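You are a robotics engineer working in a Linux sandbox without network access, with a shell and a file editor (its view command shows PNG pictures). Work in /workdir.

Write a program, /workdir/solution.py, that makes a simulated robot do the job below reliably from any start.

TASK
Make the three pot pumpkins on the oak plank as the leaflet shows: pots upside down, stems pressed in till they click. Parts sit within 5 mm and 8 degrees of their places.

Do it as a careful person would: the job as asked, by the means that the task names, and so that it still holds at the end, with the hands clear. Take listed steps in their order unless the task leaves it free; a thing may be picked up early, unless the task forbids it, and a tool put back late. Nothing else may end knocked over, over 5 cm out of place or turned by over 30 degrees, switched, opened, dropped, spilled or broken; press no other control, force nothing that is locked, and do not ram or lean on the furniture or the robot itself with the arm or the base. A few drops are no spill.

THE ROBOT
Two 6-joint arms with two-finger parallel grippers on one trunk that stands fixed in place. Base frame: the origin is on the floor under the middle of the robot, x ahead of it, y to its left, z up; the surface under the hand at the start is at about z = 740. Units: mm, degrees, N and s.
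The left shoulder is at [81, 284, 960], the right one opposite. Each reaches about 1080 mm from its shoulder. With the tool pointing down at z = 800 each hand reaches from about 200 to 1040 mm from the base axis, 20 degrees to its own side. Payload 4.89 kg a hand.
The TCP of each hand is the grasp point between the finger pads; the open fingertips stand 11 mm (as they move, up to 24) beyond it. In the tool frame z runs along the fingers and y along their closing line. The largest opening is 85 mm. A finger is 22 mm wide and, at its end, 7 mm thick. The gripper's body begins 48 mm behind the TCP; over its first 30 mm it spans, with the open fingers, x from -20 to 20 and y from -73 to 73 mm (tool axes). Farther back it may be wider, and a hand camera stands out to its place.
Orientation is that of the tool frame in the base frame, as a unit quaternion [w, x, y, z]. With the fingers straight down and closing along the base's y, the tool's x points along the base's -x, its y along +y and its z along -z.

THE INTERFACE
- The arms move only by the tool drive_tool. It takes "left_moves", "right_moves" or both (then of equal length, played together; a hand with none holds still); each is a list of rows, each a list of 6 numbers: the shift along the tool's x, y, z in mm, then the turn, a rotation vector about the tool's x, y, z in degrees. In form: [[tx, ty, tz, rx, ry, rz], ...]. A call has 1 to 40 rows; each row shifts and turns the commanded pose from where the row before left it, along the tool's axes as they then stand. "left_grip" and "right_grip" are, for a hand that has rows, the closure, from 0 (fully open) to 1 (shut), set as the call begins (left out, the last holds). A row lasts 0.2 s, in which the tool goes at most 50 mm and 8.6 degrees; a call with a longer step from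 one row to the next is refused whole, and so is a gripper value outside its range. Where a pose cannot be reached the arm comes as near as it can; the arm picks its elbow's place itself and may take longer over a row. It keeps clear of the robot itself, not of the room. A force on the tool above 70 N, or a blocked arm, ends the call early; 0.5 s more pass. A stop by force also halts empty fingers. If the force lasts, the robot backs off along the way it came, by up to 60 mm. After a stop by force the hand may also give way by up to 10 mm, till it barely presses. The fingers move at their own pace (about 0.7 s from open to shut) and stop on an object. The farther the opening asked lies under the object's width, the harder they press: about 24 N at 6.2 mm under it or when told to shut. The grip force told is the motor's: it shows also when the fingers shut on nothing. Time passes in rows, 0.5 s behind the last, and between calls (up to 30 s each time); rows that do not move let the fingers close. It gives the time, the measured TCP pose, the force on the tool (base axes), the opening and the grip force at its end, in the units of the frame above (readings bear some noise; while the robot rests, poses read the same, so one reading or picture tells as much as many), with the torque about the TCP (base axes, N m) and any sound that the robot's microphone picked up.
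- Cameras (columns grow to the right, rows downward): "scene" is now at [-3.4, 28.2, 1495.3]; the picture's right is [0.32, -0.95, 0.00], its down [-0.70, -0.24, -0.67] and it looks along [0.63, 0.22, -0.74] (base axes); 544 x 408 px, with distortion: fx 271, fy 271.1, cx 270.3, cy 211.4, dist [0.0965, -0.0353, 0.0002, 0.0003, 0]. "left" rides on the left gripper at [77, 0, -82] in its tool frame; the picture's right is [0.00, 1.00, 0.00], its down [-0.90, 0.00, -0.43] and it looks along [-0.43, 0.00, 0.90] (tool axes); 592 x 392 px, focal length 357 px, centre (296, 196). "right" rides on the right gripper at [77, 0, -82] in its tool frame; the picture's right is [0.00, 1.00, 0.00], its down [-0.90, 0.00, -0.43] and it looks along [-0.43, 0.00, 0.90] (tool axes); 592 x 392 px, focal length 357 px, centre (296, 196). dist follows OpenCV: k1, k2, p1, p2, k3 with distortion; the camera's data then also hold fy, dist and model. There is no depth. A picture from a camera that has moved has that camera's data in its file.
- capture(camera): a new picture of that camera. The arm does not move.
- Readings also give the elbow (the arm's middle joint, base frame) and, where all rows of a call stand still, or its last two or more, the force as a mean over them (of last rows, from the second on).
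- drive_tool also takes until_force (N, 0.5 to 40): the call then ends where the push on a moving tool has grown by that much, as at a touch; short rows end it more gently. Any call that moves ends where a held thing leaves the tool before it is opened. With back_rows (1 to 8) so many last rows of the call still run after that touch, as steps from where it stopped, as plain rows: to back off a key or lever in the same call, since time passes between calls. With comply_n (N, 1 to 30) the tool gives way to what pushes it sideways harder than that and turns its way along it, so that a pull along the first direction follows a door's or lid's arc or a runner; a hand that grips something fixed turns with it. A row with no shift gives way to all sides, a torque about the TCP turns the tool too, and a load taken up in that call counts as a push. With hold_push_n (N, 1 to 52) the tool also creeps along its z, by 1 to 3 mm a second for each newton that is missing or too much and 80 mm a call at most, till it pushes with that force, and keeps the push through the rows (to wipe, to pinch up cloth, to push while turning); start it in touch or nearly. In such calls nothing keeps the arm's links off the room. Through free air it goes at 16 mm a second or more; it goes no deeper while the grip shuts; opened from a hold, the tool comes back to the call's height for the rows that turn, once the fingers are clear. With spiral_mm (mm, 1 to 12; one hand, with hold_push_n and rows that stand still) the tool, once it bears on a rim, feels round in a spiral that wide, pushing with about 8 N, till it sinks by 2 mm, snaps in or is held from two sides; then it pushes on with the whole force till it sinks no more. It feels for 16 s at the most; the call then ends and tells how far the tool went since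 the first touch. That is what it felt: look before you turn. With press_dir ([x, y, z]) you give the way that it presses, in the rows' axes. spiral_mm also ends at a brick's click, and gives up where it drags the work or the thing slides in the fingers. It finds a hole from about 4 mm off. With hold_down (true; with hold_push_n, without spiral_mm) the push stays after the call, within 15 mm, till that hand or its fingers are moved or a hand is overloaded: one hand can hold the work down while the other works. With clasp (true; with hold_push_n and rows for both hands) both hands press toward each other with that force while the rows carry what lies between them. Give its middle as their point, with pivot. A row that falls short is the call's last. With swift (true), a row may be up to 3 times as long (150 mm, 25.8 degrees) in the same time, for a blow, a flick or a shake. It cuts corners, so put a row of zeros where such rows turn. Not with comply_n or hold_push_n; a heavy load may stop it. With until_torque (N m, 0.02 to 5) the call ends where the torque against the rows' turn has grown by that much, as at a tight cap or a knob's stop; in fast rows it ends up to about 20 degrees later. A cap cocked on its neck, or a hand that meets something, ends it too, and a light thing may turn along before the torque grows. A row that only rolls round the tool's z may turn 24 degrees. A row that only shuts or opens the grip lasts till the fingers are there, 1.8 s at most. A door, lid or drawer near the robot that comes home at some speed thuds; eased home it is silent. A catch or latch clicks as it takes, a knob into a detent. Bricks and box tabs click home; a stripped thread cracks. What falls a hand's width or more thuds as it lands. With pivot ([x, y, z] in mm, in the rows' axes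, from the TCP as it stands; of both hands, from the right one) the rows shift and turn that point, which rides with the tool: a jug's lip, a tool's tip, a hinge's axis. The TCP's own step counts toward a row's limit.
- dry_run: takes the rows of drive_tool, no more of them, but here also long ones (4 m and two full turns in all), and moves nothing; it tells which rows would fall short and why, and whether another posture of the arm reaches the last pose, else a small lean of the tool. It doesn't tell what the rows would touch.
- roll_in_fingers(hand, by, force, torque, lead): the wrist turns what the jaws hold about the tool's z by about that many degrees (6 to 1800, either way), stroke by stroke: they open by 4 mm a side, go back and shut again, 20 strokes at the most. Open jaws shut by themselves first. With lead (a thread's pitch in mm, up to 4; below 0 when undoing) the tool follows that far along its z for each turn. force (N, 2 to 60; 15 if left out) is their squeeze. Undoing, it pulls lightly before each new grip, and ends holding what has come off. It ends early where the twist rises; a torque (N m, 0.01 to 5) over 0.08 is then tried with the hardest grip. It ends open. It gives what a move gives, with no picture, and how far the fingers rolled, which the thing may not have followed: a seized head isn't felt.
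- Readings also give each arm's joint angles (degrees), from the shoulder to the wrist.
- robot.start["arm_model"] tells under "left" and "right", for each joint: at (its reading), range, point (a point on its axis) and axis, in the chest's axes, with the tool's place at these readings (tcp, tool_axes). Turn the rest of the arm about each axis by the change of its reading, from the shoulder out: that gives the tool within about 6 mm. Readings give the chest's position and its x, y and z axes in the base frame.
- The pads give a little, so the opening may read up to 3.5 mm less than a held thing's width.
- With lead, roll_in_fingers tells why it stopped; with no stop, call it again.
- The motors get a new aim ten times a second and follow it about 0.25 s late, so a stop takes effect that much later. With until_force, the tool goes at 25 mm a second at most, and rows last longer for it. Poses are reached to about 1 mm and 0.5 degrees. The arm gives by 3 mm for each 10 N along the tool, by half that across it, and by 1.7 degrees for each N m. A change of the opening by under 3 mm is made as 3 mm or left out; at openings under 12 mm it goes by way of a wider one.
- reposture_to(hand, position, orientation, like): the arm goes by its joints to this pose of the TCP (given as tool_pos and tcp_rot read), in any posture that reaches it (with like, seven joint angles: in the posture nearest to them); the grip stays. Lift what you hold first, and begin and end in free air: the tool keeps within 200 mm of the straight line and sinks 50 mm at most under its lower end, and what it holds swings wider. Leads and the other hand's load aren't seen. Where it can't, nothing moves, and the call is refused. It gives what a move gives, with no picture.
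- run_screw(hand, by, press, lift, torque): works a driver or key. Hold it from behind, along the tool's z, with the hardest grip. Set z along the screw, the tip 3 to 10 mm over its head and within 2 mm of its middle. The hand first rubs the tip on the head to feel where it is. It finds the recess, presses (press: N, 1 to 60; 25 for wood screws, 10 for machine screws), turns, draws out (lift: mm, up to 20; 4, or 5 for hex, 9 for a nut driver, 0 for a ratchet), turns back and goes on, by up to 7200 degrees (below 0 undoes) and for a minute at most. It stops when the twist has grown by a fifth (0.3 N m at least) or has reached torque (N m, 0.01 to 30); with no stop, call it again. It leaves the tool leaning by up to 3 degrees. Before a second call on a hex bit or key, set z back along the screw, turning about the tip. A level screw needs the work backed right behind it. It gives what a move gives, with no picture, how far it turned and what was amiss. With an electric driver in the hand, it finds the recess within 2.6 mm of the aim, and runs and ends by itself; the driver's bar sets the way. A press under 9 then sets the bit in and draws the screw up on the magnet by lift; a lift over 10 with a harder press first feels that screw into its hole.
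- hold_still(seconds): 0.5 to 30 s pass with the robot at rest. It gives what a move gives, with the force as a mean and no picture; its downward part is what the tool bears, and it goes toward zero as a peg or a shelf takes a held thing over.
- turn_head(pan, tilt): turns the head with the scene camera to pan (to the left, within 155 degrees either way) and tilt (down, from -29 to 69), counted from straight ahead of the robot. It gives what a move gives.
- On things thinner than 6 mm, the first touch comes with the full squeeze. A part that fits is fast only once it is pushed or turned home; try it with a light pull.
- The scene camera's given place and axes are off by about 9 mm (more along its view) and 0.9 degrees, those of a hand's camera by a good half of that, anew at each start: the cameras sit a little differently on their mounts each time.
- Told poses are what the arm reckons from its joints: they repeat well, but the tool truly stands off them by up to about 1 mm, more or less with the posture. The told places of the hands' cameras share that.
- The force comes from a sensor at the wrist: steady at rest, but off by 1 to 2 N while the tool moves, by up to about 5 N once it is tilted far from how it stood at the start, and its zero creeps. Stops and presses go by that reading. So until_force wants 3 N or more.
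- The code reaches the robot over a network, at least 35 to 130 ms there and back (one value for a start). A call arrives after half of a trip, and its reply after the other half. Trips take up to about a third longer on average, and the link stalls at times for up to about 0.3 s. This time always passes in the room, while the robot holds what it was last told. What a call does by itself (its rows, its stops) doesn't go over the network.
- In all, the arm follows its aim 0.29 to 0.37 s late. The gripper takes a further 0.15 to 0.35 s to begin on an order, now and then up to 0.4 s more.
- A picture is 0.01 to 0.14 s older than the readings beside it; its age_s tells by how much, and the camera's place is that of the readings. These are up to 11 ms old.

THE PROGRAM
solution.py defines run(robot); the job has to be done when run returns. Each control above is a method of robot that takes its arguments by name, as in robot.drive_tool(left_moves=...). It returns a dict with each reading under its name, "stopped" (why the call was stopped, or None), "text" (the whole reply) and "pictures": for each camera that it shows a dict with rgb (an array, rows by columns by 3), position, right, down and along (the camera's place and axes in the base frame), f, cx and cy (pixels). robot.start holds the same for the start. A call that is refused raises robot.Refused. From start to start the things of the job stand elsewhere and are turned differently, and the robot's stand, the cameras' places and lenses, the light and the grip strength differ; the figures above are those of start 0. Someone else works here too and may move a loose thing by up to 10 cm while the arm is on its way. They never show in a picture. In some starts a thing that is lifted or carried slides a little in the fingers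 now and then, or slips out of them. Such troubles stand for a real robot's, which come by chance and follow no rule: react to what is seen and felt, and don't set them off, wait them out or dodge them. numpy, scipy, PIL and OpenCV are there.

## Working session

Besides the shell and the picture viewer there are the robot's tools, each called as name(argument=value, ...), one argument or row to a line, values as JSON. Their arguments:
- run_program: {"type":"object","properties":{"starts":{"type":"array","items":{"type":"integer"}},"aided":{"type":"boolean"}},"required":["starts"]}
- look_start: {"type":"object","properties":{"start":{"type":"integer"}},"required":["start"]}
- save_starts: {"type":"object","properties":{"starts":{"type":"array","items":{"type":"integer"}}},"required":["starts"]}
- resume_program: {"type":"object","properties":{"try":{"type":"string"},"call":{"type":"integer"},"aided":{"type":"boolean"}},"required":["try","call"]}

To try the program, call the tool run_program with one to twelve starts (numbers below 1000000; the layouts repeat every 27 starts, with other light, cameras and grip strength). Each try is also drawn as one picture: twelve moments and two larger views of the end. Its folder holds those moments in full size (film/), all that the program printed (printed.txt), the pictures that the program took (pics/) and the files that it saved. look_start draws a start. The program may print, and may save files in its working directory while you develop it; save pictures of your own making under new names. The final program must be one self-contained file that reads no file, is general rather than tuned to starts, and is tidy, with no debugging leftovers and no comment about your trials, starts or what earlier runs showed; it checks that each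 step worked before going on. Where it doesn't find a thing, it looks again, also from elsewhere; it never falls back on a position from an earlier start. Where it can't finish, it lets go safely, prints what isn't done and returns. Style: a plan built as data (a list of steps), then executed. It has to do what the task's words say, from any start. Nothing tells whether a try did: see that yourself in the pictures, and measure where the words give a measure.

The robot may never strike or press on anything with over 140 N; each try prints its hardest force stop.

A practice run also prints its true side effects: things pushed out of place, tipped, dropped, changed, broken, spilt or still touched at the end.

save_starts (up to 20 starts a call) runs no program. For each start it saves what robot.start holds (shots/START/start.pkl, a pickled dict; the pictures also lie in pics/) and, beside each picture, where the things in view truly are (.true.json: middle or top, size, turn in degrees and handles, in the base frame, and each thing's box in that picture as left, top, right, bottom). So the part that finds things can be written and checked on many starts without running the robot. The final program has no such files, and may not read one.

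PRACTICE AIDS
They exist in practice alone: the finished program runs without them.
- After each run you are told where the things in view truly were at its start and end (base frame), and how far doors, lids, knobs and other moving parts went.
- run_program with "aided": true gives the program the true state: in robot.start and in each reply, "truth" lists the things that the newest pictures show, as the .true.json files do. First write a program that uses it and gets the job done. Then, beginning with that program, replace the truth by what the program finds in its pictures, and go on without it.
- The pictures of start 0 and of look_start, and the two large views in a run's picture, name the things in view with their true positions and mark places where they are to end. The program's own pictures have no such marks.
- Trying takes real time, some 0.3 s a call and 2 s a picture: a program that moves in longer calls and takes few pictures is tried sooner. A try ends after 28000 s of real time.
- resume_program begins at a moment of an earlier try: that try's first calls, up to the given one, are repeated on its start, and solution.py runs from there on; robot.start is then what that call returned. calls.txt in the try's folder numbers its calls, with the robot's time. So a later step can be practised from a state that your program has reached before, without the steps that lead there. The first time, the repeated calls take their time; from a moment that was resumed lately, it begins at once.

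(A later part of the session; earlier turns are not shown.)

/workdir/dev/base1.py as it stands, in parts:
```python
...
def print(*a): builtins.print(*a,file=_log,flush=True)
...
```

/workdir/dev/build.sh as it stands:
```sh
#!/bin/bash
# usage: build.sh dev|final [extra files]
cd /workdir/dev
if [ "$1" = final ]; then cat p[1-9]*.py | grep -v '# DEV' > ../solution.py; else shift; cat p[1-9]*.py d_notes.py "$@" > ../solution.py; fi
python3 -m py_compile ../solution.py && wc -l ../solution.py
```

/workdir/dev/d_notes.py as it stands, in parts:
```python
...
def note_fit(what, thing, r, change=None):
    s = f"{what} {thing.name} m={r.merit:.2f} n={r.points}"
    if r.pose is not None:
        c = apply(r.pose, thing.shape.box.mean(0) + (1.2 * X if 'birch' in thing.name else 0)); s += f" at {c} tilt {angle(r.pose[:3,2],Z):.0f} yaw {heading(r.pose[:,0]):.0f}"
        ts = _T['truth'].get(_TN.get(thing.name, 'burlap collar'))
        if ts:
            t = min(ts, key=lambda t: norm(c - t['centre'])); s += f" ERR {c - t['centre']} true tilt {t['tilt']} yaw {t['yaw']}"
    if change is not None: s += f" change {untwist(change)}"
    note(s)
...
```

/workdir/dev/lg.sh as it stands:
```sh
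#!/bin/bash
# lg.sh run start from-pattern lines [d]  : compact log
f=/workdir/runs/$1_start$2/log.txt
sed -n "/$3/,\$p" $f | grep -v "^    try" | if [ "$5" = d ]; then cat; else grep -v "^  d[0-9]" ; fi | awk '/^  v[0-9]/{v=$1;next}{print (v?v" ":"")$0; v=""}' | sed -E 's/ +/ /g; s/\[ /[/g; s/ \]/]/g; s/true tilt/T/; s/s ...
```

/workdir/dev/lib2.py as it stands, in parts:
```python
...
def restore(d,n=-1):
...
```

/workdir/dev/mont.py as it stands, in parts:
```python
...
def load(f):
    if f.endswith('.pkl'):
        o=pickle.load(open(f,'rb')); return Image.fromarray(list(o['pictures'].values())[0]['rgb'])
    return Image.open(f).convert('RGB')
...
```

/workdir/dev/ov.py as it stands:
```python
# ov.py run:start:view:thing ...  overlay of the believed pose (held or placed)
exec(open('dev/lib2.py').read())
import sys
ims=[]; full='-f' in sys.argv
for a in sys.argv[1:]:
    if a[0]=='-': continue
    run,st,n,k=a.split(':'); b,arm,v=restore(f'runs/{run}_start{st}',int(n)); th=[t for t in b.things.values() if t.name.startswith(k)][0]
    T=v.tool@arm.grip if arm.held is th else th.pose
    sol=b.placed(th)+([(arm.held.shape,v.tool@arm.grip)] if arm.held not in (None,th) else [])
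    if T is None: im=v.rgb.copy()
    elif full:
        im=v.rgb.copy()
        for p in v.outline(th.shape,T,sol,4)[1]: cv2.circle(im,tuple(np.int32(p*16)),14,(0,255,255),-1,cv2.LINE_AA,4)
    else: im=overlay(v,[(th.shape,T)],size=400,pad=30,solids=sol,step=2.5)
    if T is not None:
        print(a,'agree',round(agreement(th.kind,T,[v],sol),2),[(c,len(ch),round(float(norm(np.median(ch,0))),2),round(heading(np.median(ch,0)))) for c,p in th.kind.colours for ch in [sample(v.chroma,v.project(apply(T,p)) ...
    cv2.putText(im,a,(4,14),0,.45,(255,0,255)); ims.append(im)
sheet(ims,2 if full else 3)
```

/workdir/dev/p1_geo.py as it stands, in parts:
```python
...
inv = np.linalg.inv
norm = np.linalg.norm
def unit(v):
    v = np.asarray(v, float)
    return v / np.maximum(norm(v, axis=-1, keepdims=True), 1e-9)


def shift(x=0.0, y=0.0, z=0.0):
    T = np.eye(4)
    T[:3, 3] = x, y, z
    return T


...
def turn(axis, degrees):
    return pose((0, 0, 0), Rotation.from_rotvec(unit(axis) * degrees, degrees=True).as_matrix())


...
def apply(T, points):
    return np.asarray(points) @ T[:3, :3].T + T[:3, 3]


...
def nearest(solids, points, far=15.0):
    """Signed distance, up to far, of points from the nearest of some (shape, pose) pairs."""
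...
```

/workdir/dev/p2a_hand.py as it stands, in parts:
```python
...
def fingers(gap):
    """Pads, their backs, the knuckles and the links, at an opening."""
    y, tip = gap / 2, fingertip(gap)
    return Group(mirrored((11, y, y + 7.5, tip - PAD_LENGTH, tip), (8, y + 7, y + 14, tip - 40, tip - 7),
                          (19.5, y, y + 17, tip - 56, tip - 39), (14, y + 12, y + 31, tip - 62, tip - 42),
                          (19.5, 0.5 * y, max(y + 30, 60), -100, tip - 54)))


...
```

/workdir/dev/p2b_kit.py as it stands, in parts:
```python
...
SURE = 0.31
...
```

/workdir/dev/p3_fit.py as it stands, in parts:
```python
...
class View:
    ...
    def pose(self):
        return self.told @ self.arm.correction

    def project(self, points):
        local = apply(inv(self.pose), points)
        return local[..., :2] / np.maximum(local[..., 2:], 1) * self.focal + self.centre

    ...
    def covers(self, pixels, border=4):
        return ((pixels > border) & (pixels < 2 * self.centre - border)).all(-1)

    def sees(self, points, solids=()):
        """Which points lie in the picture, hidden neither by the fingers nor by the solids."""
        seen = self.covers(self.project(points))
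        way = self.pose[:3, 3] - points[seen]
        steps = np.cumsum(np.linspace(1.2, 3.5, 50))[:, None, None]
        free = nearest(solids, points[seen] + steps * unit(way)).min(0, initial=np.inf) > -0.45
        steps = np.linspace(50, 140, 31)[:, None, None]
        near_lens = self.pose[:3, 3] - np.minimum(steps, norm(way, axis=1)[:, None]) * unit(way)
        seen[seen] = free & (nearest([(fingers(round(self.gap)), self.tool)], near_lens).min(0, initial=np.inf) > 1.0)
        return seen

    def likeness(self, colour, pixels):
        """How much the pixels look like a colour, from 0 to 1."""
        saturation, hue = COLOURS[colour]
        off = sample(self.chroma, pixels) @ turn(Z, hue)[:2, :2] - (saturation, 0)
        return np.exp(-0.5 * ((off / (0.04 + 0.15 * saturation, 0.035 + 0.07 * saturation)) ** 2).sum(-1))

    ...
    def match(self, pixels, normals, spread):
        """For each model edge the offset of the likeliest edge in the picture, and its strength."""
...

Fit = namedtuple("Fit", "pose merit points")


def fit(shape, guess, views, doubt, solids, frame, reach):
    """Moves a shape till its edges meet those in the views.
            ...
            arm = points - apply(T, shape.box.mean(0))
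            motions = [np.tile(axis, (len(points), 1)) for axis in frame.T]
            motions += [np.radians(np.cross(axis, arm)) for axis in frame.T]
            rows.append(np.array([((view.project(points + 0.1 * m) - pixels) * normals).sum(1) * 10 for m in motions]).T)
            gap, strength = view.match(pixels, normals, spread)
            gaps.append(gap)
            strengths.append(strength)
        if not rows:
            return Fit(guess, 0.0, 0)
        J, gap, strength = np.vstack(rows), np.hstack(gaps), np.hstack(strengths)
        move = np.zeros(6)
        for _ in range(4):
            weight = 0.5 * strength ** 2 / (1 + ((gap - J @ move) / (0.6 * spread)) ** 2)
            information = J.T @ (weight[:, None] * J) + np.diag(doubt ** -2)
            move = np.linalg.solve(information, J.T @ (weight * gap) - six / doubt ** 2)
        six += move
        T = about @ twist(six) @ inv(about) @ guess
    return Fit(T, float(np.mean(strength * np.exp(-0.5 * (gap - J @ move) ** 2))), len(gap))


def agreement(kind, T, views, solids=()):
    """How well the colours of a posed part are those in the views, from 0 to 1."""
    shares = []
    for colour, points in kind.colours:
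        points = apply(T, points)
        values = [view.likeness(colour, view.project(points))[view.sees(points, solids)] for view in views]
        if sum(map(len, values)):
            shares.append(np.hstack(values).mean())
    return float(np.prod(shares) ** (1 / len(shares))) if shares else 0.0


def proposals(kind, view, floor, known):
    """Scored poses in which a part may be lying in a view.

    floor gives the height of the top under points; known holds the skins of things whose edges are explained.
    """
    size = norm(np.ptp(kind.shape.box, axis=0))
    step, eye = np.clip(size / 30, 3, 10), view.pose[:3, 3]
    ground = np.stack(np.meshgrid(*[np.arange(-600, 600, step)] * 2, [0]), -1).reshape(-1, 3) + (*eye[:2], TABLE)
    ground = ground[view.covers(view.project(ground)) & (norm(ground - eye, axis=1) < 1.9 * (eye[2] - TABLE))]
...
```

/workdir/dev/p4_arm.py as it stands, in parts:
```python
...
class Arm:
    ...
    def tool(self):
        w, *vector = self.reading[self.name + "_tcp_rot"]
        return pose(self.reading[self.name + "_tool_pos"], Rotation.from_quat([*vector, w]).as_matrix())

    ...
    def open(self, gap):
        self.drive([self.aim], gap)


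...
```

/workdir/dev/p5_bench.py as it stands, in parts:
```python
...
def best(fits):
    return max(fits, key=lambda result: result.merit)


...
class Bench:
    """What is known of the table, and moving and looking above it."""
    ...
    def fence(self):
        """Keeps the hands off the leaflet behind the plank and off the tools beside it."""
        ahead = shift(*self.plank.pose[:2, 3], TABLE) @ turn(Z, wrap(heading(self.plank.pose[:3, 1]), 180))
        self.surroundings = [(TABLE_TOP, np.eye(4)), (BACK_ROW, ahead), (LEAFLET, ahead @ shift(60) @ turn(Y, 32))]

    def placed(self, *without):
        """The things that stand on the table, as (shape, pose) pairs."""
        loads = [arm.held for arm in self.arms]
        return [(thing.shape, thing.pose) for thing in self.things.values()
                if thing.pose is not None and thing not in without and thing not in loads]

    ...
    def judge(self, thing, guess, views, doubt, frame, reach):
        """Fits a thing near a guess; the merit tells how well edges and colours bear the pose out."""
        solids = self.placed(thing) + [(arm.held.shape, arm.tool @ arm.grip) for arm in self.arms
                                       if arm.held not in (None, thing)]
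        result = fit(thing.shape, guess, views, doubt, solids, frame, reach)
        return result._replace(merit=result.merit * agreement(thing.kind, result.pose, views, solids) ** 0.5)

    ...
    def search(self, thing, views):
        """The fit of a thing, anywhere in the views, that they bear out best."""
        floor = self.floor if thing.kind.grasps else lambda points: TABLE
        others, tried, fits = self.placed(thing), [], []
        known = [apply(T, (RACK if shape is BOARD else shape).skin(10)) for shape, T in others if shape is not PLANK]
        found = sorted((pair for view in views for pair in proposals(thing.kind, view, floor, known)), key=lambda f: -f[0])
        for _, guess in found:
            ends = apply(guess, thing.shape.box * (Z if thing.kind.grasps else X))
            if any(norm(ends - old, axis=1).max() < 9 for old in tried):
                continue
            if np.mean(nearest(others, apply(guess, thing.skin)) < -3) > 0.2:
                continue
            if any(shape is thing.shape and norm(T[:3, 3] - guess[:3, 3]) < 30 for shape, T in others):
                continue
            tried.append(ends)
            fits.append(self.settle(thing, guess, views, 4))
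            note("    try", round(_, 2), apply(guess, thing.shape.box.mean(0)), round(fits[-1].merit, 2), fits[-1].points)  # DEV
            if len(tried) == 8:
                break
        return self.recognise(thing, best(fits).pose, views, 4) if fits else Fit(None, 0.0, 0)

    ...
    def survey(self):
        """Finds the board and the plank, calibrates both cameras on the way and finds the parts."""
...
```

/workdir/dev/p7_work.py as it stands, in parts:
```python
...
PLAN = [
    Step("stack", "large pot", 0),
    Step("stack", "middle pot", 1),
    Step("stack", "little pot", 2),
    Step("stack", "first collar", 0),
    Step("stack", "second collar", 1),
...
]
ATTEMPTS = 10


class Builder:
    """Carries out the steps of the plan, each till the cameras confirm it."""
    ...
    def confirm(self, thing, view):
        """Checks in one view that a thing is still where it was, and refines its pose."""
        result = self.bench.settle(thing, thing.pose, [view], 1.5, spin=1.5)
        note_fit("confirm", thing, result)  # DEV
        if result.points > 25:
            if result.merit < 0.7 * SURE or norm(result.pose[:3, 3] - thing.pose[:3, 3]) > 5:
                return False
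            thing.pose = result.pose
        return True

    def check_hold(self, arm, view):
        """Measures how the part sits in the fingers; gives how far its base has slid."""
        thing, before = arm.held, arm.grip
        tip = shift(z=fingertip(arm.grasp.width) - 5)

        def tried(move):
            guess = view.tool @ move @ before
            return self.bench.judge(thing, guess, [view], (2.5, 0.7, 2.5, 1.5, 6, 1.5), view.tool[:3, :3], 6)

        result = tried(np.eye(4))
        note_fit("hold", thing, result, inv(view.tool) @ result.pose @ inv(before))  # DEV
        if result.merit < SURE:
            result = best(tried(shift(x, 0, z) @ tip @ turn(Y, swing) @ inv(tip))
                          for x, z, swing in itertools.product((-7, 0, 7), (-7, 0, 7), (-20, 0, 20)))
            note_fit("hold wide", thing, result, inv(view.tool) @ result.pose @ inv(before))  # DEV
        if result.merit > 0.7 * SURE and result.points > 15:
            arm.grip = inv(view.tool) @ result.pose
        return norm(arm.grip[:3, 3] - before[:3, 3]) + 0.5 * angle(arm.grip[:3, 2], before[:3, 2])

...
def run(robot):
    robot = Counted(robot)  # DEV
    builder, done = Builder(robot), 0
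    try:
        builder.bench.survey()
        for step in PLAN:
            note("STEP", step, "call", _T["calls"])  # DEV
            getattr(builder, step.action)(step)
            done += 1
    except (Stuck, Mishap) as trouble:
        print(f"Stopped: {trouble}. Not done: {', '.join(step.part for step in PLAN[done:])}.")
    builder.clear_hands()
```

View /workdir/pics/a.png

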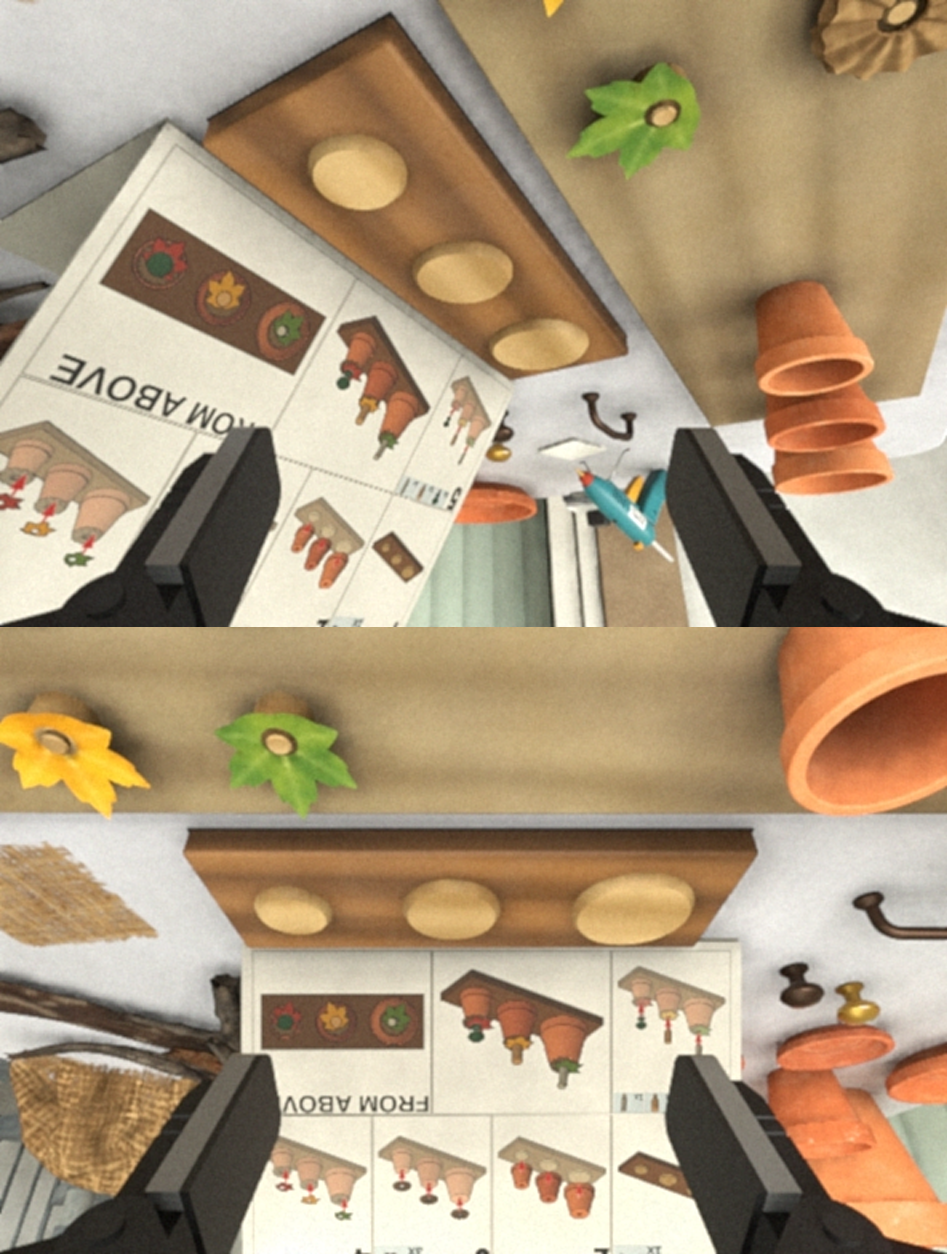

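```bash
cd /workdir && python3 - <<'E'
import re
p='dev/p3_fit.py'; s=open(p).read()
old=s[s.index("        seen = self.covers(self.project(points))\n"):s.index("    def likeness")]
new='''        seen = self.covers(self.project(points))
        eye = self.pose[:3, 3]
        way, length = unit(eye - points[seen]), norm(eye - points[seen], axis=1)[:, None]
        near_point = points[seen] + np.cumsum(np.linspace(1.2, 3.5, 50))[:, None, None] * way
        near_lens = eye - np.minimum(np.linspace(50, 212, 55)[:, None, None], length) * way
        free = nearest(solids, np.r_[near_point, near_lens[:, :, :]], 1.0).min(0, initial=np.inf) > -0.45
        hand = [(fingers(round(self.gap)), self.tool)]
        seen[seen] = free & (nearest(hand, near_lens[:31], 2.0).min(0, initial=np.inf) > 1.0)
        return seen

'''.replace("near_lens[:, :, :]","near_lens")
s=s.replace(old,new)
old=s[s.index("def agreement"):s.index("def proposals")]
new='''def agreement(kind, T, views, solids=()):
    """How well the colours of a posed part are those in the views, from 0 to 1."""
    shares = []
    for colour, points in kind.colours:
        points, values = apply(T, points), []
        for view in views:
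            in_front = points + 12 * unit(view.pose[:3, 3] - points)
            seen = view.sees(points, solids) & view.sees(in_front, [(kind.shape, T)])
            values += list(view.likeness(colour, view.project(points))[seen])
        if values:
            shares.append(np.mean(values))
    return float(np.prod(shares) ** (1 / len(shares))) if shares else 0.0


'''
s=s.replace(old,new); open(p,'w').write(s)
E
cat > dev/t17.py <<'E'
# merits of confirm/hold fits: true place against displaced place
exec(open('dev/lib2.py').read())
import sys,re
rng=np.random.default_rng(0)
for d in sys.argv[1:]:
    L=open(d+'/log.txt').read().split('\n'); seen=set(); n=None
    for l in L:
        m=re.match(r'  v(\d+)',l)
        if m: n=int(m[1]); continue
        m=re.match(r'(confirm|hold) (?!wide)(.*?) m=',l)
        if not m: continue
        b,arm,v=restore(d,n); th=b.things[m[2]]
        key=(m[1],m[2],arm.held and arm.held.name,tuple(np.round(v.tool[:3,3]/30)))
        if key in seen: continue
        seen.add(key)
        sol=b.placed(th)+([(arm.held.shape,v.tool@arm.grip)] if arm.held not in (None,th) else [])
        if m[1]=='hold':
            T=v.tool@arm.grip; r=fit(th.shape,T,[v],(2.5,.7,2.5,1.5,6,1.5),sol,v.tool[:3,:3],6); bad=[fit(th.shape,v.tool@shift(x,0,z)@arm.grip,[v],(2.5,.7,2.5,1.5,6,1.5),sol,v.tool[:3,:3],6) for x,z in((12,0),(-12,0),(0,12))]
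        else:
            T=th.pose; f=lambda T:fit(th.shape,T,[v],(1.5,1.5,1,.1,.1,1.5),sol,T[:3,:3],3); r=f(T); bad=[f(shift(*(k*unit(rng.normal(size=3)*(1,1,0))))@T) for k in (10,20,50)]
        print(n,m[1],m[2],'held',arm.held and arm.held.name,'n',r.points,'edge %.2f col %.2f'%(r.merit,agreement(th.kind,r.pose,[v],sol)),'| off',' '.join('%.2f/%.2f'%(q.merit,agreement(th.kind,q.pose,[v],sol)) for q in bad))
E
(OMP_NUM_THREADS=1 python3 dev/t17.py runs/012_start43 > /tmp/a.txt &  OMP_NUM_THREADS=1 python3 dev/t17.py runs/012_start27 runs/012_start34 > /tmp/b.txt; wait); cat /tmp/a.txt; head -4 /tmp/b.txt; grep birch /tmp/b.txt
```

```text
20 confirm large pot held None n 224 edge 0.73 col 0.37 | off 0.19/0.27 0.21/0.26 0.13/0.17
21 hold large pot held large pot n 149 edge 0.71 col 0.43 | off 0.16/0.33 0.22/0.44 0.31/0.43
22 hold large pot held large pot n 150 edge 0.63 col 0.44 | off 0.17/0.34 0.17/0.48 0.30/0.43
22 confirm board held large pot n 123 edge 0.74 col 0.55 | off 0.36/0.46 0.34/0.43 0.25/0.47
25 confirm large pot held None n 172 edge 0.73 col 0.68 | off 0.13/0.65 0.16/0.51 0.09/0.38
26 hold large pot held large pot n 129 edge 0.71 col 0.62 | off 0.29/0.58 0.27/0.62 0.29/0.69
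27 hold large pot held large pot n 130 edge 0.68 col 0.61 | off 0.32/0.55 0.28/0.65 0.29/0.74
27 confirm plank held large pot n 36 edge 0.60 col 0.61 | off 0.30/0.61 0.29/0.58 0.18/0.26
32 confirm middle pot held None n 189 edge 0.72 col 0.42 | off 0.17/0.28 0.17/0.25 0.12/0.15
33 hold middle pot held middle pot n 122 edge 0.75 col 0.40 | off 0.18/0.30 0.23/0.32 0.30/0.38
34 hold middle pot held middle pot n 122 edge 0.65 col 0.31 | off 0.16/0.23 0.23/0.28 0.30/0.30
34 confirm board held middle pot n 278 edge 0.68 col 0.41 | off 0.66/0.40 0.39/0.47 0.32/0.07
37 confirm middle pot held None n 175 edge 0.72 col 0.65 | off 0.20/0.51 0.11/0.48 0.09/0.24
38 hold middle pot held middle pot n 106 edge 0.76 col 0.57 | off 0.31/0.41 0.36/0.54 0.36/0.65
39 hold middle pot held middle pot n 106 edge 0.73 col 0.43 | off 0.32/0.36 0.25/0.47 0.33/0.50
39 confirm plank held middle pot n 79 edge 0.52 col 0.78 | off 0.20/0.39 0.17/0.39 0.16/0.69
44 confirm little pot held None n 248 edge 0.74 col 0.45 | off 0.17/0.33 0.16/0.22 0.12/0.14
45 hold little pot held little pot n 169 edge 0.71 col 0.53 | off 0.17/0.40 0.18/0.44 0.31/0.58
46 hold little pot held little pot n 168 edge 0.74 col 0.49 | off 0.14/0.38 0.22/0.46 0.33/0.52
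46 confirm board held little pot n 41 edge 0.66 col 0.81 | off 0.12/0.83 0.07/0.12 0.08/0.52
49 confirm little pot held None n 249 edge 0.73 col 0.70 | off 0.22/0.53 0.13/0.39 0.13/0.41
50 hold little pot held little pot n 237 edge 0.71 col 0.65 | off 0.33/0.59 0.38/0.58 0.42/0.71
51 hold little pot held little pot n 234 edge 0.49 col 0.65 | off 0.33/0.74 0.32/0.62 0.48/0.86
51 confirm plank held little pot n 51 edge 0.56 col 0.74 | off 0.41/0.76 0.17/0.48 0.15/0.65
56 confirm first collar held None n 137 edge 0.58 col 0.97 | off 0.17/0.85 0.20/0.59 0.13/0.27
57 hold first collar held first collar n 131 edge 0.48 col 0.97 | off 0.17/0.88 0.17/0.80 0.22/0.96
58 confirm board held first collar n 64 edge 0.61 col 0.96 | off 0.16/0.96 0.12/0.95 0.11/0.02
61 confirm first collar held None n 140 edge 0.55 col 0.97 | off 0.21/0.94 0.19/0.57 0.10/0.24
62 hold first collar held first collar n 135 edge 0.52 col 0.97 | off 0.19/0.93 0.23/0.59 0.23/0.86
63 hold first collar held first collar n 134 edge 0.55 col 0.81 | off 0.22/0.46 0.21/0.36 0.22/0.74
63 confirm large pot held first collar n 198 edge 0.67 col 0.70 | off 0.26/0.57 0.18/0.51 0.17/0.41
68 confirm second collar held None n 139 edge 0.50 col 0.96 | off 0.18/0.75 0.18/0.62 0.12/0.17
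69 hold second collar held second collar n 133 edge 0.48 col 0.97 | off 0.23/0.93 0.22/0.50 0.22/0.96
70 hold second collar held second collar n 133 edge 0.49 col 0.72 | off 0.23/0.72 0.26/0.25 0.26/0.69
70 confirm middle pot held second collar n 149 edge 0.65 col 0.46 | off 0.20/0.46 0.17/0.47 0.14/0.39
75 confirm third collar held None n 141 edge 0.50 col 0.98 | off 0.17/0.93 0.18/0.61 0.12/0.30
76 hold third collar held third collar n 135 edge 0.41 col 0.98 | off 0.18/0.86 0.19/0.78 0.19/0.84
77 hold third collar held third collar n 135 edge 0.43 col 0.98 | off 0.21/0.71 0.22/0.58 0.21/0.90
77 confirm little pot held third collar n 197 edge 0.61 col 0.83 | off 0.17/0.76 0.17/0.66 0.09/0.26
82 confirm green leaf held None n 133 edge 0.71 col 0.27 | off 0.18/0.18 0.15/0.13 0.10/0.00
83 hold green leaf held green leaf n 125 edge 0.64 col 0.05 | off 0.21/0.03 0.16/0.04 0.18/0.04
84 hold green leaf held green leaf n 123 edge 0.68 col 0.77 | off 0.24/0.55 0.26/0.37 0.25/0.73
84 confirm large pot held green leaf n 182 edge 0.69 col 0.71 | off 0.20/0.63 0.19/0.48 0.23/0.33
89 confirm yellow leaf held None n 133 edge 0.79 col 0.51 | off 0.17/0.39 0.16/0.29 0.18/0.00
90 hold yellow leaf held yellow leaf n 126 edge 0.67 col 0.14 | off 0.21/0.08 0.14/0.06 0.18/0.11
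91 hold yellow leaf held yellow leaf n 126 edge 0.68 col 0.64 | off 0.21/0.51 0.24/0.24 0.24/0.54
91 confirm middle pot held yellow leaf n 110 edge 0.67 col 0.70 | off 0.24/0.63 0.22/0.66 0.22/0.26
96 confirm red leaf held None n 133 edge 0.82 col 0.52 | off 0.17/0.38 0.15/0.28 0.07/0.00
97 hold red leaf held red leaf n 126 edge 0.78 col 0.53 | off 0.14/0.31 0.14/0.55 0.30/0.57
98 hold red leaf held red leaf n 127 edge 0.77 col 0.51 | off 0.19/0.33 0.19/0.46 0.17/0.44
98 confirm little pot held red leaf n 74 edge 0.60 col 0.32 | off 0.19/0.17 0.26/0.15 0.21/0.06
103 confirm birch stem held None n 108 edge 0.50 col 0.70 | off 0.14/0.09 0.11/0.00 0.05/0.00
104 hold birch stem held birch stem n 75 edge 0.45 col 0.95 | off 0.22/0.08 0.15/0.80 0.24/0.09
105 hold birch stem held birch stem n 70 edge 0.57 col 0.46 | off 0.22/0.15 0.29/0.70 0.23/0.04
105 confirm board held birch stem n 0 edge 0.00 col 0.89 | off 0.00/0.97 0.06/0.90 0.08/0.60
108 confirm birch stem held None n 93 edge 0.52 col 0.54 | off 0.25/0.34 0.24/0.21 0.14/0.03
128 confirm birch stem held None n 91 edge 0.53 col 0.61 | off 0.13/0.27 0.16/0.03 0.10/0.16
20 confirm large pot held None n 228 edge 0.68 col 0.37 | off 0.17/0.28 0.13/0.20 0.09/0.16
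21 hold large pot held large pot n 156 edge 0.72 col 0.44 | off 0.11/0.33 0.17/0.40 0.26/0.44
22 hold large pot held large pot n 156 edge 0.61 col 0.53 | off 0.21/0.45 0.17/0.55 0.31/0.56
22 confirm board held large pot n 24 edge 0.74 col 0.77 | off 0.29/0.77 0.37/0.75 0.07/0.89
103 confirm birch stem held None n 103 edge 0.47 col 0.95 | off 0.11/0.41 0.17/0.08 0.11/0.04
```

```bash
cd /workdir && OMP_NUM_THREADS=1 python3 dev/ov.py -f 012:43:83:green 012:43:90:yellow 012:43:84:green 012:43:104:birch; grep -h "^measure\|^stock" runs/012_*/log.txt | sed -E 's/ n=.*//' | awk '{k=$1" "$2" "$3; sub(/m=.*/,"",k); m=$NF; sub(/m=/,"",m); if(!(k in lo)||m<lo[k])lo[k]=m; if(m>hi[k])hi[k]=m; n[k]++}END{for(k in lo)print k,lo[k],hi[k],n[k]}' | sort
```

```text
012:43:83:green agree 0.06 [('green', 16, 0.44, 109)]
012:43:90:yellow agree 0.14 [('yellow', 16, 0.68, 71)]
012:43:84:green agree 0.77 [('green', 16, 0.8, 104)]
012:43:104:birch agree 0.94 [('beech', 3, 0.12, 78), ('bark', 12, 0.12, 69)]
measure birch stem 0.43 0.54 20
measure first collar 0.48 0.56 5
measure green leaf 0.37 0.66 7
measure large pot 0.40 0.59 44
measure little pot 0.46 0.65 12
measure middle pot 0.39 0.60 12
measure plank  0.45 0.57 10
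measure red leaf 0.51 0.59 4
measure second collar 0.43 0.52 3
measure third collar 0.47 0.58 3
measure yellow leaf 0.39 0.70 10
stock birch stem 0.36 0.45 4
stock board  0.54 0.61 4
stock cork stem 0.59 0.66 4
stock first collar 0.52 0.58 4
stock green leaf 0.52 0.60 4
stock knob stem 0.53 0.61 4
stock large pot 0.48 0.60 4
stock little pot 0.51 0.59 4
stock middle pot 0.47 0.53 4
stock plank  0.50 0.59 4
stock red leaf 0.53 0.55 4
stock second collar 0.50 0.54 4
stock third collar 0.52 0.56 4
stock yellow leaf 0.58 0.66 4
```

View /workdir/pics/a.png

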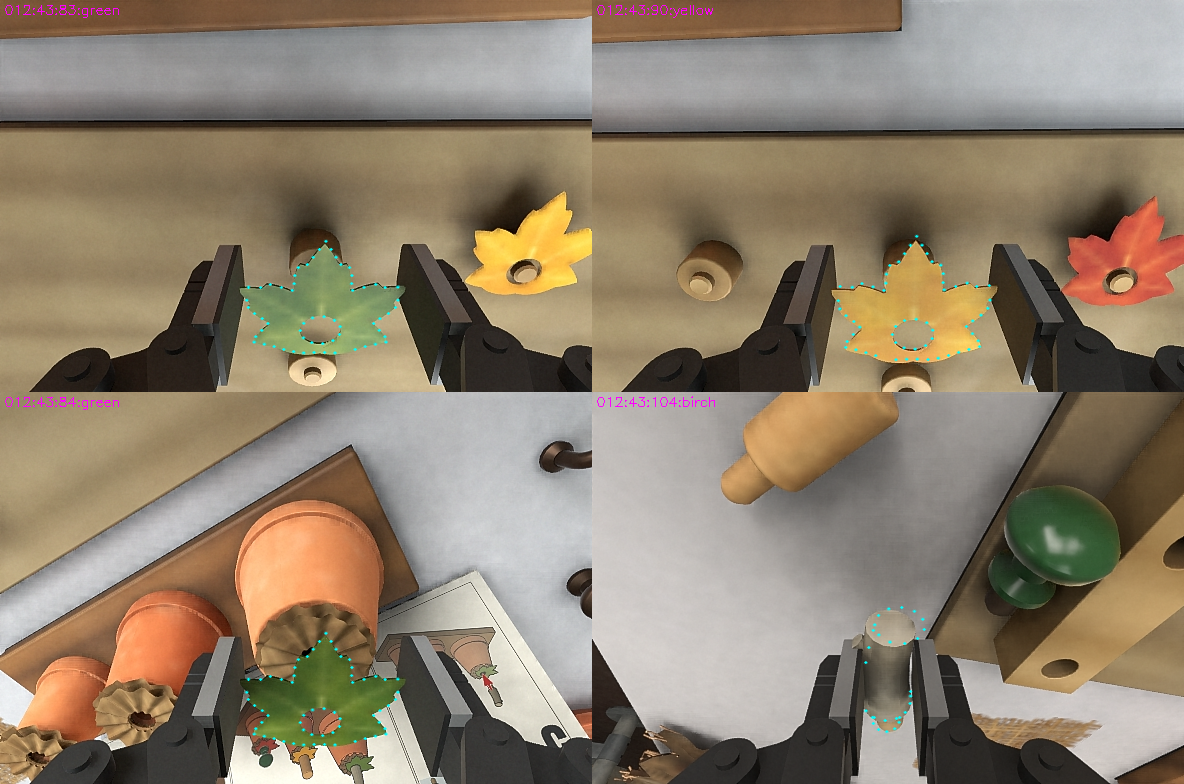

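```bash
cd /workdir && python3 - <<'E'
p='dev/p3_fit.py'; s=open(p).read()
s=s.replace('''Fit = namedtuple("Fit", "pose merit points")
''','''# edges: how well the picture's edges bear the pose out, from 0 to 1; merit: the same with the colours counted in.
Fit = namedtuple("Fit", "pose edges merit points", defaults=(None, 0.0, 0.0, 0))
''')
s=s.replace("return Fit(guess, 0.0, 0)","return Fit(guess)")
s=s.replace('''    return Fit(T, float(np.mean(strength * np.exp(-0.5 * (gap - J @ move) ** 2))), len(gap))''','''    edges = float(np.mean(strength * np.exp(-0.5 * (gap - J @ move) ** 2)))
    return Fit(T, edges, edges, len(gap))''')
open(p,'w').write(s)
p='dev/p5_bench.py'; s=open(p).read()
s=s.replace("Fit(None, 0.0, 0)","Fit()")
s=s.replace("result._replace(merit=result.merit * agreement","result._replace(merit=result.edges * agreement")
open(p,'w').write(s)
p='dev/d_notes.py'; s=open(p).read()
s=s.replace("m={r.merit:.2f} n","m={r.merit:.2f} e={r.edges:.2f} n")
open(p,'w').write(s)
p='dev/p7_work.py'; s=open(p).read()
s=s.replace("if result.merit < 0.7 * SURE or norm","if result.edges < CLEAR or norm")
s=s.replace('''        if result.merit < SURE:
            result = best(tried(shift(x, 0, z) @ tip @ turn(Y, swing) @ inv(tip))
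                          for x, z, swing in itertools.product((-7, 0, 7), (-7, 0, 7), (-20, 0, 20)))
            note_fit("hold wide", thing, result, inv(view.tool) @ result.pose @ inv(before))  # DEV
        if result.merit > 0.7 * SURE and result.points > 15:
''','''        if result.edges < 1.5 * CLEAR:
            slid = max((tried(shift(x, 0, z) @ tip @ turn(Y, swing) @ inv(tip))
                        for x, z, swing in itertools.product((0, -7, 7), (0, -7, 7, 14), (0, -20, 20))),
                       key=lambda other: other.edges * min(other.points / (0.7 * result.points + 1), 1))
            note_fit("hold wide", thing, slid, inv(view.tool) @ slid.pose @ inv(before))  # DEV
            result = slid if slid.edges > 1.25 * result.edges else result
        if result.edges > CLEAR and result.points > 15:
''')
s=s.replace("ATTEMPTS = 10\n","ATTEMPTS = 10\nCLEAR = 0.36\n")
s=s.replace('''    builder, done = Builder(robot), 0
    try:
        builder.bench.survey()
        for step in PLAN:
''','''    builder, done = Builder(robot), 0
    try:
        builder.bench.survey()
        for step in PLAN:
''')
open(p,'w').write(s)
E
cat > dev/mkres.py <<'E'
# mkres.py RUN START STEPINDEX : writes dev/res.py, which resumes at that step; prints the call number
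import sys,re,pickle,base64,glob,numpy as np
run,st,k=sys.argv[1],sys.argv[2],int(sys.argv[3]); d=f'/workdir/runs/{run}_start{st}'
L=open(d+'/log.txt').read().split('\n'); idx=[i for i,l in enumerate(L) if l.startswith('STEP')][k]
call=int(L[idx].split()[-1]); n=[int(re.match(r'  v(\d+)',l)[1]) for l in L[idx:] if re.match(r'  v(\d+)',l)][0]
o=pickle.load(open(f'{d}/v{n:03d}.pkl','rb')); cor={}
for i in range(n+1):
    q=pickle.load(open(f'{d}/v{i:03d}.pkl','rb')); cor[q['arm']]=q['correction'].tolist()
state=dict(poses={a:b.tolist() for a,b in o['poses'].items()},cor=cor,model=pickle.load(open(f'/workdir/shots/{int(st)%27}/start.pkl','rb'))['arm_model'],k=k)
open('/workdir/dev/res.py','w').write(f'''
_S = {state!r}
_run = run
def _survey(bench):
    for a, T in _S['poses'].items(): bench.things[a].pose = np.array(T)
    for arm in bench.arms: arm.correction = np.array(_S['cor'][arm.name])
    bench.fence()
Bench.survey = _survey
_init = Builder.__init__
def _init2(self, robot):
    robot.start.setdefault('arm_model', _S['model'])
    _init(self, robot)
    for step in PLAN[:_S['k']]: self.stacks[step.boss].append(self.bench.things[step.part])
    del PLAN[:_S['k']]
Builder.__init__ = _init2
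''')
print('call',call)
E
python3 dev/mkres.py 012 53 9; dev/build.sh dev res.py; sed -n 312,320p runs/012_start53/calls.txt | cut -c1-150
```

```text
call 515
1574 ../solution.py
312 762.7 s drive_tool
313 762.8 s capture
314 764.0 s drive_tool
315 767.1 s drive_tool
316 768.9 s drive_tool
317 771.1 s drive_tool
318 777.5 s drive_tool
319 777.6 s capture
320 781.7 s drive_tool
```

```bash
cd /workdir && grep -n "^STEP\|^mishap\|^sits" runs/012_start53/log.txt | cut -c1-120 | head -60; grep "^STEP" runs/012_start34/log.txt
```

```text
98:STEP Step(action='stack', part='large pot', boss=0, turn=0) call 39
131:sits? large pot [-204.1 -219.5   40.9] 105.4 0
158:sits? large pot [-0.2  0.5  0.7] 0.0 0
159:STEP Step(action='stack', part='middle pot', boss=1, turn=0) call 80
192:sits? middle pot [-383.8 -197.2   33.1] 105.1 0
219:sits? middle pot [0.3 0.4 1. ] 0.1 0
220:STEP Step(action='stack', part='little pot', boss=2, turn=0) call 121
252:sits? little pot [-317.6 -192.7   25.5] 103.3 0
279:sits? little pot [ 0.2 -0.6  1. ] 0.0 0
280:STEP Step(action='stack', part='first collar', boss=0, turn=0) call 161
312:sits? first collar [-0.5  0.5  1.3] 0.0 0.4
313:STEP Step(action='stack', part='second collar', boss=1, turn=0) call 183
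345:sits? second collar [-0.2 -0.9  1.2] 0.1 0.6
346:STEP Step(action='stack', part='third collar', boss=2, turn=0) call 205
378:sits? third collar [0.5 0.  1.3] 0.0 0.3
379:STEP Step(action='stack', part='green leaf', boss=0, turn=150) call 227
411:sits? green leaf [-217.9   26.2  -81.8] 23.0 73.3
438:sits? green leaf [-218.1   26.4  -83.2] 19.8 73.1
465:sits? green leaf [-217.7   26.3  -81.7] 23.1 73.1
492:sits? green leaf [-219.3   26.3  -83.9] 0.0 74.7
519:sits? green leaf [ 0.9 -1.5  1.5] 0.0 0.5
520:STEP Step(action='stack', part='yellow leaf', boss=1, turn=200) call 321
552:sits? yellow leaf [-13.6 147.9 -68.9] 24.8 123.4
579:sits? yellow leaf [-16.6 150.3 -66.6] 32.5 40.5
606:sits? yellow leaf [-12.8 147.6 -68.6] 25.9 123.2
634:sits? yellow leaf [-16.9 150.3 -66.8] 32.0 40.9
661:sits? yellow leaf [-13.1 148.2 -69.9] 23.7 123.5
688:sits? yellow leaf [-13.  147.7 -68.6] 25.5 123.9
715:sits? yellow leaf [-14.5 148.5 -71.6] 0.0 125.2
743:sits? yellow leaf [-0.4 -1.   1.4] 0.1 0.1
744:STEP Step(action='stack', part='red leaf', boss=2, turn=165) call 471
780:sits? red leaf [-176.1   93.4  -60. ] 6.4 60.1
808:sits? red leaf [0.5 0.5 1.1] 0.1 0.2
809:STEP Step(action='plug', part='birch stem', boss=0, turn=0) call 515
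847:mishap the birch stem met something on its way down
857:mishap the birch stem met something on its way down
STEP Step(action='stack', part='large pot', boss=0, turn=0) call 39
STEP Step(action='stack', part='middle pot', boss=1, turn=0) call 80
STEP Step(action='stack', part='little pot', boss=2, turn=0) call 121
STEP Step(action='stack', part='first collar', boss=0, turn=0) call 161
STEP Step(action='stack', part='second collar', boss=1, turn=0) call 201
STEP Step(action='stack', part='third collar', boss=2, turn=0) call 223
STEP Step(action='stack', part='green leaf', boss=0, turn=150) call 245
STEP Step(action='stack', part='yellow leaf', boss=1, turn=200) call 268
STEP Step(action='stack', part='red leaf', boss=2, turn=165) call 290
STEP Step(action='plug', part='birch stem', boss=0, turn=0) call 312
```

```bash
cd /workdir && dev/lg.sh 012 53 'STEP.*green' 62
```

```text
STEP Step(action=stack, part=green leaf, boss=0, turn=150) call 227
v76 measure large pot m=0.52 n=386 at [997.8 279.2 800.4] tilt 0 yaw 150 ERR [0.8 0.2 1.4] T 0 yaw 143.0
plan green leaf 4 [(0, L, 73, 0.0, 8.3, 5), (6, L, 73, 0.0, 8.3, 5), (6, L, 49, 0.1, 8.3, 15), (97, L, 49, 0.2, 3.9, 15)]
v77 confirm green leaf m=0.62 n=133 at [881.6 101.9 765.8] tilt 0 yaw -90 ERR [1.6 -0.1 -0.2] T 0 yaw -90.0
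v78 hold green leaf m=0.59 n=126 at [881.8 101.7 795.6] tilt 0 yaw -90 ERR [1.8 -0.3 -0.4] T 1 yaw -90.0 change [0. 0.2 -0.1 0.2 0.7 -0.1]
plan green leaf 4 [(0, L, 276, 0.0, 8.2, 6), (6, L, 276, 0.0, 8.2, 6), (6, L, 49, 0.1, 8.3, 15), (97, L, 49, 0.2, 3.9, 15)]
v79 hold green leaf m=0.60 n=126 at [868.7 117.4 796.5] tilt 0 yaw -15 ERR [0.7 1.4 -0.5] T 0 yaw -15.0 change [-0.2 0.1 0.3 0.2 0.1 -0.]
confirm board m=0.44 n=98 at [830.9 187.9 755.1] tilt 0 yaw -90 ERR [-0.1 0.9 0.1] T 0 yaw -90.0
lowered green leaf 0.4
v81 measure green leaf m=0.41 n=266 at [870. 117.5 762.8] tilt 23 yaw -13 ERR [1. -0.5 -0.2] T 33 yaw -14.0
sits? green leaf [-217.9 26.2 -81.8] 23.0 73.3
plan green leaf 4 [(0, L, 90, 0.0, 4.3, 4), (6, L, 90, 0.2, 8.3, 20), (6, L, 49, 0.1, 8.3, 15), (97, L, 49, 0.2, 3.9, 15)]
v82 confirm green leaf m=0.63 n=133 at [869.4 117.2 762.1] tilt 30 yaw -14 ERR [0.4 -0.8 -0.9] T 33 yaw -14.0
v83 hold green leaf m=0.61 n=122 at [868.8 116.9 792.1] tilt 33 yaw -14 ERR [0.8 -2.1 -0.9] T 32 yaw -14.0 change [0.1 0.2 0.2 1.6 -3.4 -0.]
plan green leaf 4 [(0, L, 276, 0.0, 1.8, 8), (6, L, 276, 0.2, 8.4, 24), (6, L, 49, 0.1, 8.3, 15), (97, L, 49, 0.2, 3.9, 15)]
v84 hold green leaf m=0.58 n=122 at [868.3 117.9 796.9] tilt 0 yaw -15 ERR [0.3 -1.1 -1.1] T 1 yaw -15.0 change [0.1 0.1 0. 0.4 -0.1 0.2]
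confirm board m=0.45 n=48 at [830.4 187.2 754.9] tilt 0 yaw -90 ERR [-0.6 0.2 -0.1] T 0 yaw -90.0
lowered green leaf -0.1
v86 measure green leaf m=0.37 n=266 at [869.7 117.5 762.2] tilt 20 yaw -13 ERR [0.7 -1.5 -0.8] T 33 yaw -14.0
sits? green leaf [-218.1 26.4 -83.2] 19.8 73.1
plan green leaf 4 [(0, L, 90, 0.0, 4.9, 2), (6, L, 90, 0.2, 8.3, 20), (6, L, 49, 0.1, 8.3, 15), (97, L, 49, 0.2, 3.9, 15)]
v87 confirm green leaf m=0.62 n=133 at [869.3 117.5 761.9] tilt 28 yaw -14 ERR [0.3 -1.5 -1.1] T 33 yaw -14.0
v88 hold green leaf m=0.62 n=122 at [868.5 116.9 791.3] tilt 33 yaw -14 ERR [0.5 -2.1 -0.7] T 33 yaw -14.0 change [0.5 0. 0.6 0.8 -5.4 -0.]
plan green leaf 4 [(0, L, 276, 0.0, 3.5, 4), (6, L, 276, 0.3, 8.6, 25), (6, L, 49, 0.1, 8.3, 15), (97, L, 49, 0.2, 3.9, 15)]
v89 hold green leaf m=0.58 n=122 at [868. 116.4 796.3] tilt 0 yaw -15 ERR [-0. -0.6 -1.7] T 1 yaw -15.0 change [0.2 0. -0. 0.1 -0.3 0.1]
confirm board m=0.46 n=53 at [830.3 187.3 754.8] tilt 0 yaw -90 ERR [-0.7 0.3 -0.2] T 0 yaw -90.0
lowered green leaf 0.3
v91 measure green leaf m=0.41 n=266 at [870. 117.7 762.8] tilt 23 yaw -13 ERR [1. -0.3 -0.2] T 33 yaw -14.0
sits? green leaf [-217.7 26.3 -81.7] 23.1 73.1
plan green leaf 4 [(0, L, 90, 0.0, 4.5, 4), (6, L, 90, 0.2, 8.3, 20), (6, L, 49, 0.1, 8.3, 15), (97, L, 49, 0.2, 3.9, 15)]
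v92 confirm green leaf m=0.63 n=133 at [869.7 117.5 762.] tilt 30 yaw -14 ERR [0.7 -0.5 -1.] T 33 yaw -14.0
v93 hold green leaf m=0.63 n=121 at [869.1 116.5 792.8] tilt 34 yaw -14 ERR [0.1 -1.5 -1.2] T 33 yaw -14.0 change [-0.3 0. 0.5 0.4 -4.4 -0.]
plan green leaf 4 [(0, L, 276, 0.0, 2.4, 6), (6, L, 276, 0.3, 8.6, 24), (6, L, 49, 0.1, 8.3, 15), (97, L, 49, 0.2, 3.9, 15)]
v94 hold green leaf m=0.57 n=121 at [869. 117.2 796.2] tilt 0 yaw -15 ERR [1. -0.8 -1.8] T 1 yaw -15.0 change [0. 0. 0. 0.1 -0.1 0.]
confirm board m=0.43 n=56 at [830.6 187.1 754.7] tilt 0 yaw -90 ERR [-0.4 0.1 -0.3] T 0 yaw -90.0
lowered green leaf 0.2
v96 measure green leaf m=0.63 n=266 at [869.5 116.5 766.6] tilt 0 yaw -15 ERR [0.5 0.5 0.6] T 0 yaw -15.0
sits? green leaf [-219.3 26.3 -83.9] 0.0 74.7
plan green leaf 2 [(0, L, 49, 0.1, 8.3, 15), (97, L, 49, 0.2, 3.9, 15)]
v97 confirm green leaf m=0.63 n=133 at [869.4 116.8 766.1] tilt 0 yaw -15 ERR [0.4 0.8 0.1] T 0 yaw -15.0
v98 hold green leaf m=0.60 n=126 at [869.7 116.8 794.8] tilt 1 yaw -15 ERR [0.7 0.8 -1.2] T 0 yaw -15.0 change [-0.4 0.3 1.1 0.1 1.2 -0.1]
plan green leaf 2 [(0, L, 276, 0.0, 8.7, 14), (97, L, 276, 0.1, 5.3, 14)]
v99 hold green leaf m=0.62 n=126 at [983.1 288.2 880.9] tilt 0 yaw 61 ERR [0.1 0.2 -1.1] T 1 yaw 61.0 change [-0.1 0. 0.1 0. 0.1 0.]
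confirm large pot m=0.45 n=149 at [997.8 279.3 800.4] tilt 0 yaw 150 ERR [0.8 0.3 1.4] T 0 yaw 143.0
lowered green leaf 0.3
v101 measure green leaf m=0.59 n=266 at [986.6 286.6 851.8] tilt 0 yaw 61 ERR [0.6 -0.4 0.8] T 0 yaw 61.0
sits? green leaf [0.9 -1.5 1.5] 0.0 0.5
STEP Step(action=stack, part=yellow leaf, boss=1, turn=200) call 321
v103 measure middle pot m=0.47 n=272 at [1000.1 167. 794.3] tilt 0 yaw -120 ERR [1.1 -0. 1.3] T 0 yaw -130.0
plan yellow leaf 4 [(0, L, 78, 0.1, 8.3, 10), (6, L, 78, 0.0, 8.3, 10), (6, L, 37, 0.2, 8.4, 25), (121, L, 37, 0.3, 6.2, 25)]
v104 confirm yellow leaf m=0.70 n=133 at [880.6 12.3 766.2] tilt 0 yaw -90 ERR [0.6 0.3 0.2] T 0 yaw -90.0
v105 hold yellow leaf m=0.46 n=124 at [880.1 12.7 795.9] tilt 1 yaw -89 ERR [0.1 -0.3 -0.1] T 1 yaw -89.0 change [-1.2 0.1 0.6 0.8 -0.7 -0.6]
plan yellow leaf 4 [(0, L, 276, 0.0, 8.5, 11), (6, L, 276, 0.0, 8.5, 11), (6, L, 37, 0.2, 8.4, 25), (121, L, 37, 0.3, 6.2, 25)]
v106 hold yellow leaf m=0.59 n=125 at [868.9 116.6 795.1] tilt 0 yaw -15 ERR [0.9 -0.4 -0.9] T 0 yaw -15.0 change [-0.1 -0. 0.4 -0.1 -0.4 0.1]
confirm board m=0.42 n=55 at [830.6 186.5 754.8] tilt 0 yaw -90 ERR [-0.4 -0.5 -0.2] T 0 yaw -90.0
lowered yellow leaf 0.3
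v108 measure yellow leaf m=0.39 n=266 at [869.4 117.3 763.2] tilt 25 yaw -13 ERR [1.4 -0.7 -0.8] T 34 yaw -14.0
sits? yellow leaf [-13.6 147.9 -68.9] 24.8 123.4
plan yellow leaf 4 [(0, L, 90, 0.0, 3.9, 5), (6, L, 90, 0.2, 8.3, 20), (6, L, 37, 0.2, 8.4, 25), (121, L, 37, 0.3, 6.2, 25)]
v109 confirm yellow leaf m=0.63 n=133 at [868.7 116.9 762.4] tilt 31 yaw -14 ERR [0.7 -1.1 -1.6] T 34 yaw -14.0
v110 hold yellow leaf m=0.59 n=123 at [869.5 116. 793.] tilt 35 yaw -14 ERR [0.5 -2. -1.] T 34 yaw -14.0 change [0.1 -0.3 0.3 -1. -3.5 0.2]
plan yellow leaf 4 [(0, L, 276, 0.0, 3.4, 8), (17, L, 276, 0.3, 8.7, 23), (17, L, 37, 0.3, 8.4, 25), (121, L, 37, 0.3, 6.2, 25)]
```

```bash
cd /workdir && python3 dev/mkres.py 012 34 9; dev/build.sh dev res.py
```

```text
call 312
1574 ../solution.py
```

resume_program(
  try="012_start34",
  call=312,
  aided=true,
)

```text
start 34: the program ran to its end; ended at 1067 s after 93 calls; force stops 0; side effects: none; picture: runs/013_start34/film.png
truly, at the start (base frame, mm): oak display plank middle [948.0, 230.0, 752.0], turned -90.0 degrees; large pumpkin pot middle [783.0, 573.0, 790.0], turned -92.0 degrees; burlap collar middle [721.0, 155.0, 761.0], turned -92.0 degrees; green maple leaf middle [817.0, 152.0, 766.0], turned -92.0 degrees; middle pumpkin pot middle [779.0, 463.0, 784.0], turned -92.0 degrees; burlap collar middle [717.0, 65.0, 761.0], turned -92.0 degrees; yellow maple leaf middle [814.0, 62.0, 766.0], turned -92.0 degrees; little pumpkin pot middle [775.0, 366.0, 778.0], turned -92.0 degrees; burlap collar middle [714.0, -25.0, 761.0], turned -92.0 degrees; red maple leaf middle [811.0, -28.0, 766.0], turned -92.0 degrees; birch twig stem middle [835.0, -176.0, 749.0], turned 87.0 degrees;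 cork stem middle [678.0, -154.0, 758.0], turned 12.0 degrees; green knob stem middle [894.0, -70.0, 752.0], turned -19.0 degrees; pumpkin parts board middle [771.0, 238.0, 755.0], turned -92.0 degrees
truly, at the end (base frame, mm): oak display plank middle [948.0, 230.0, 752.0], turned -90.0 degrees; large pumpkin pot middle [947.0, 327.0, 799.0], turned -100.0 degrees; burlap collar middle [947.0, 328.0, 844.0], turned -90.0 degrees; green maple leaf middle [936.0, 333.0, 851.0], turned 60.0 degrees; middle pumpkin pot middle [948.0, 217.0, 793.0], turned -92.0 degrees; burlap collar middle [948.0, 216.0, 832.0], turned -90.0 degrees; yellow maple leaf middle [933.0, 212.0, 839.0], turned 110.0 degrees; little pumpkin pot middle [949.0, 122.0, 787.0], turned -88.0 degrees; burlap collar middle [950.0, 121.0, 820.0], turned -91.0 degrees; red maple leaf middle [933.0, 125.0, 827.0], turned 75.0 degrees; birch twig stem middle [835.0, -176.0, 749.0], turned 87.0 degrees; cork stem middle [678.0, -154.0, 758.0], turned 12.0 degrees; green knob stem middle [894.0, -70.0, 752.0], turned -19.0 degrees
truly, parts that move: glue gun trigger turns from 0 (shut) to 18 (open) degrees: -0 at the start, -0 to -0 on the way, -0 at the end
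Stopped: no grasp takes the birch stem to its place. Not done: birch stem, cork stem, knob stem.
```

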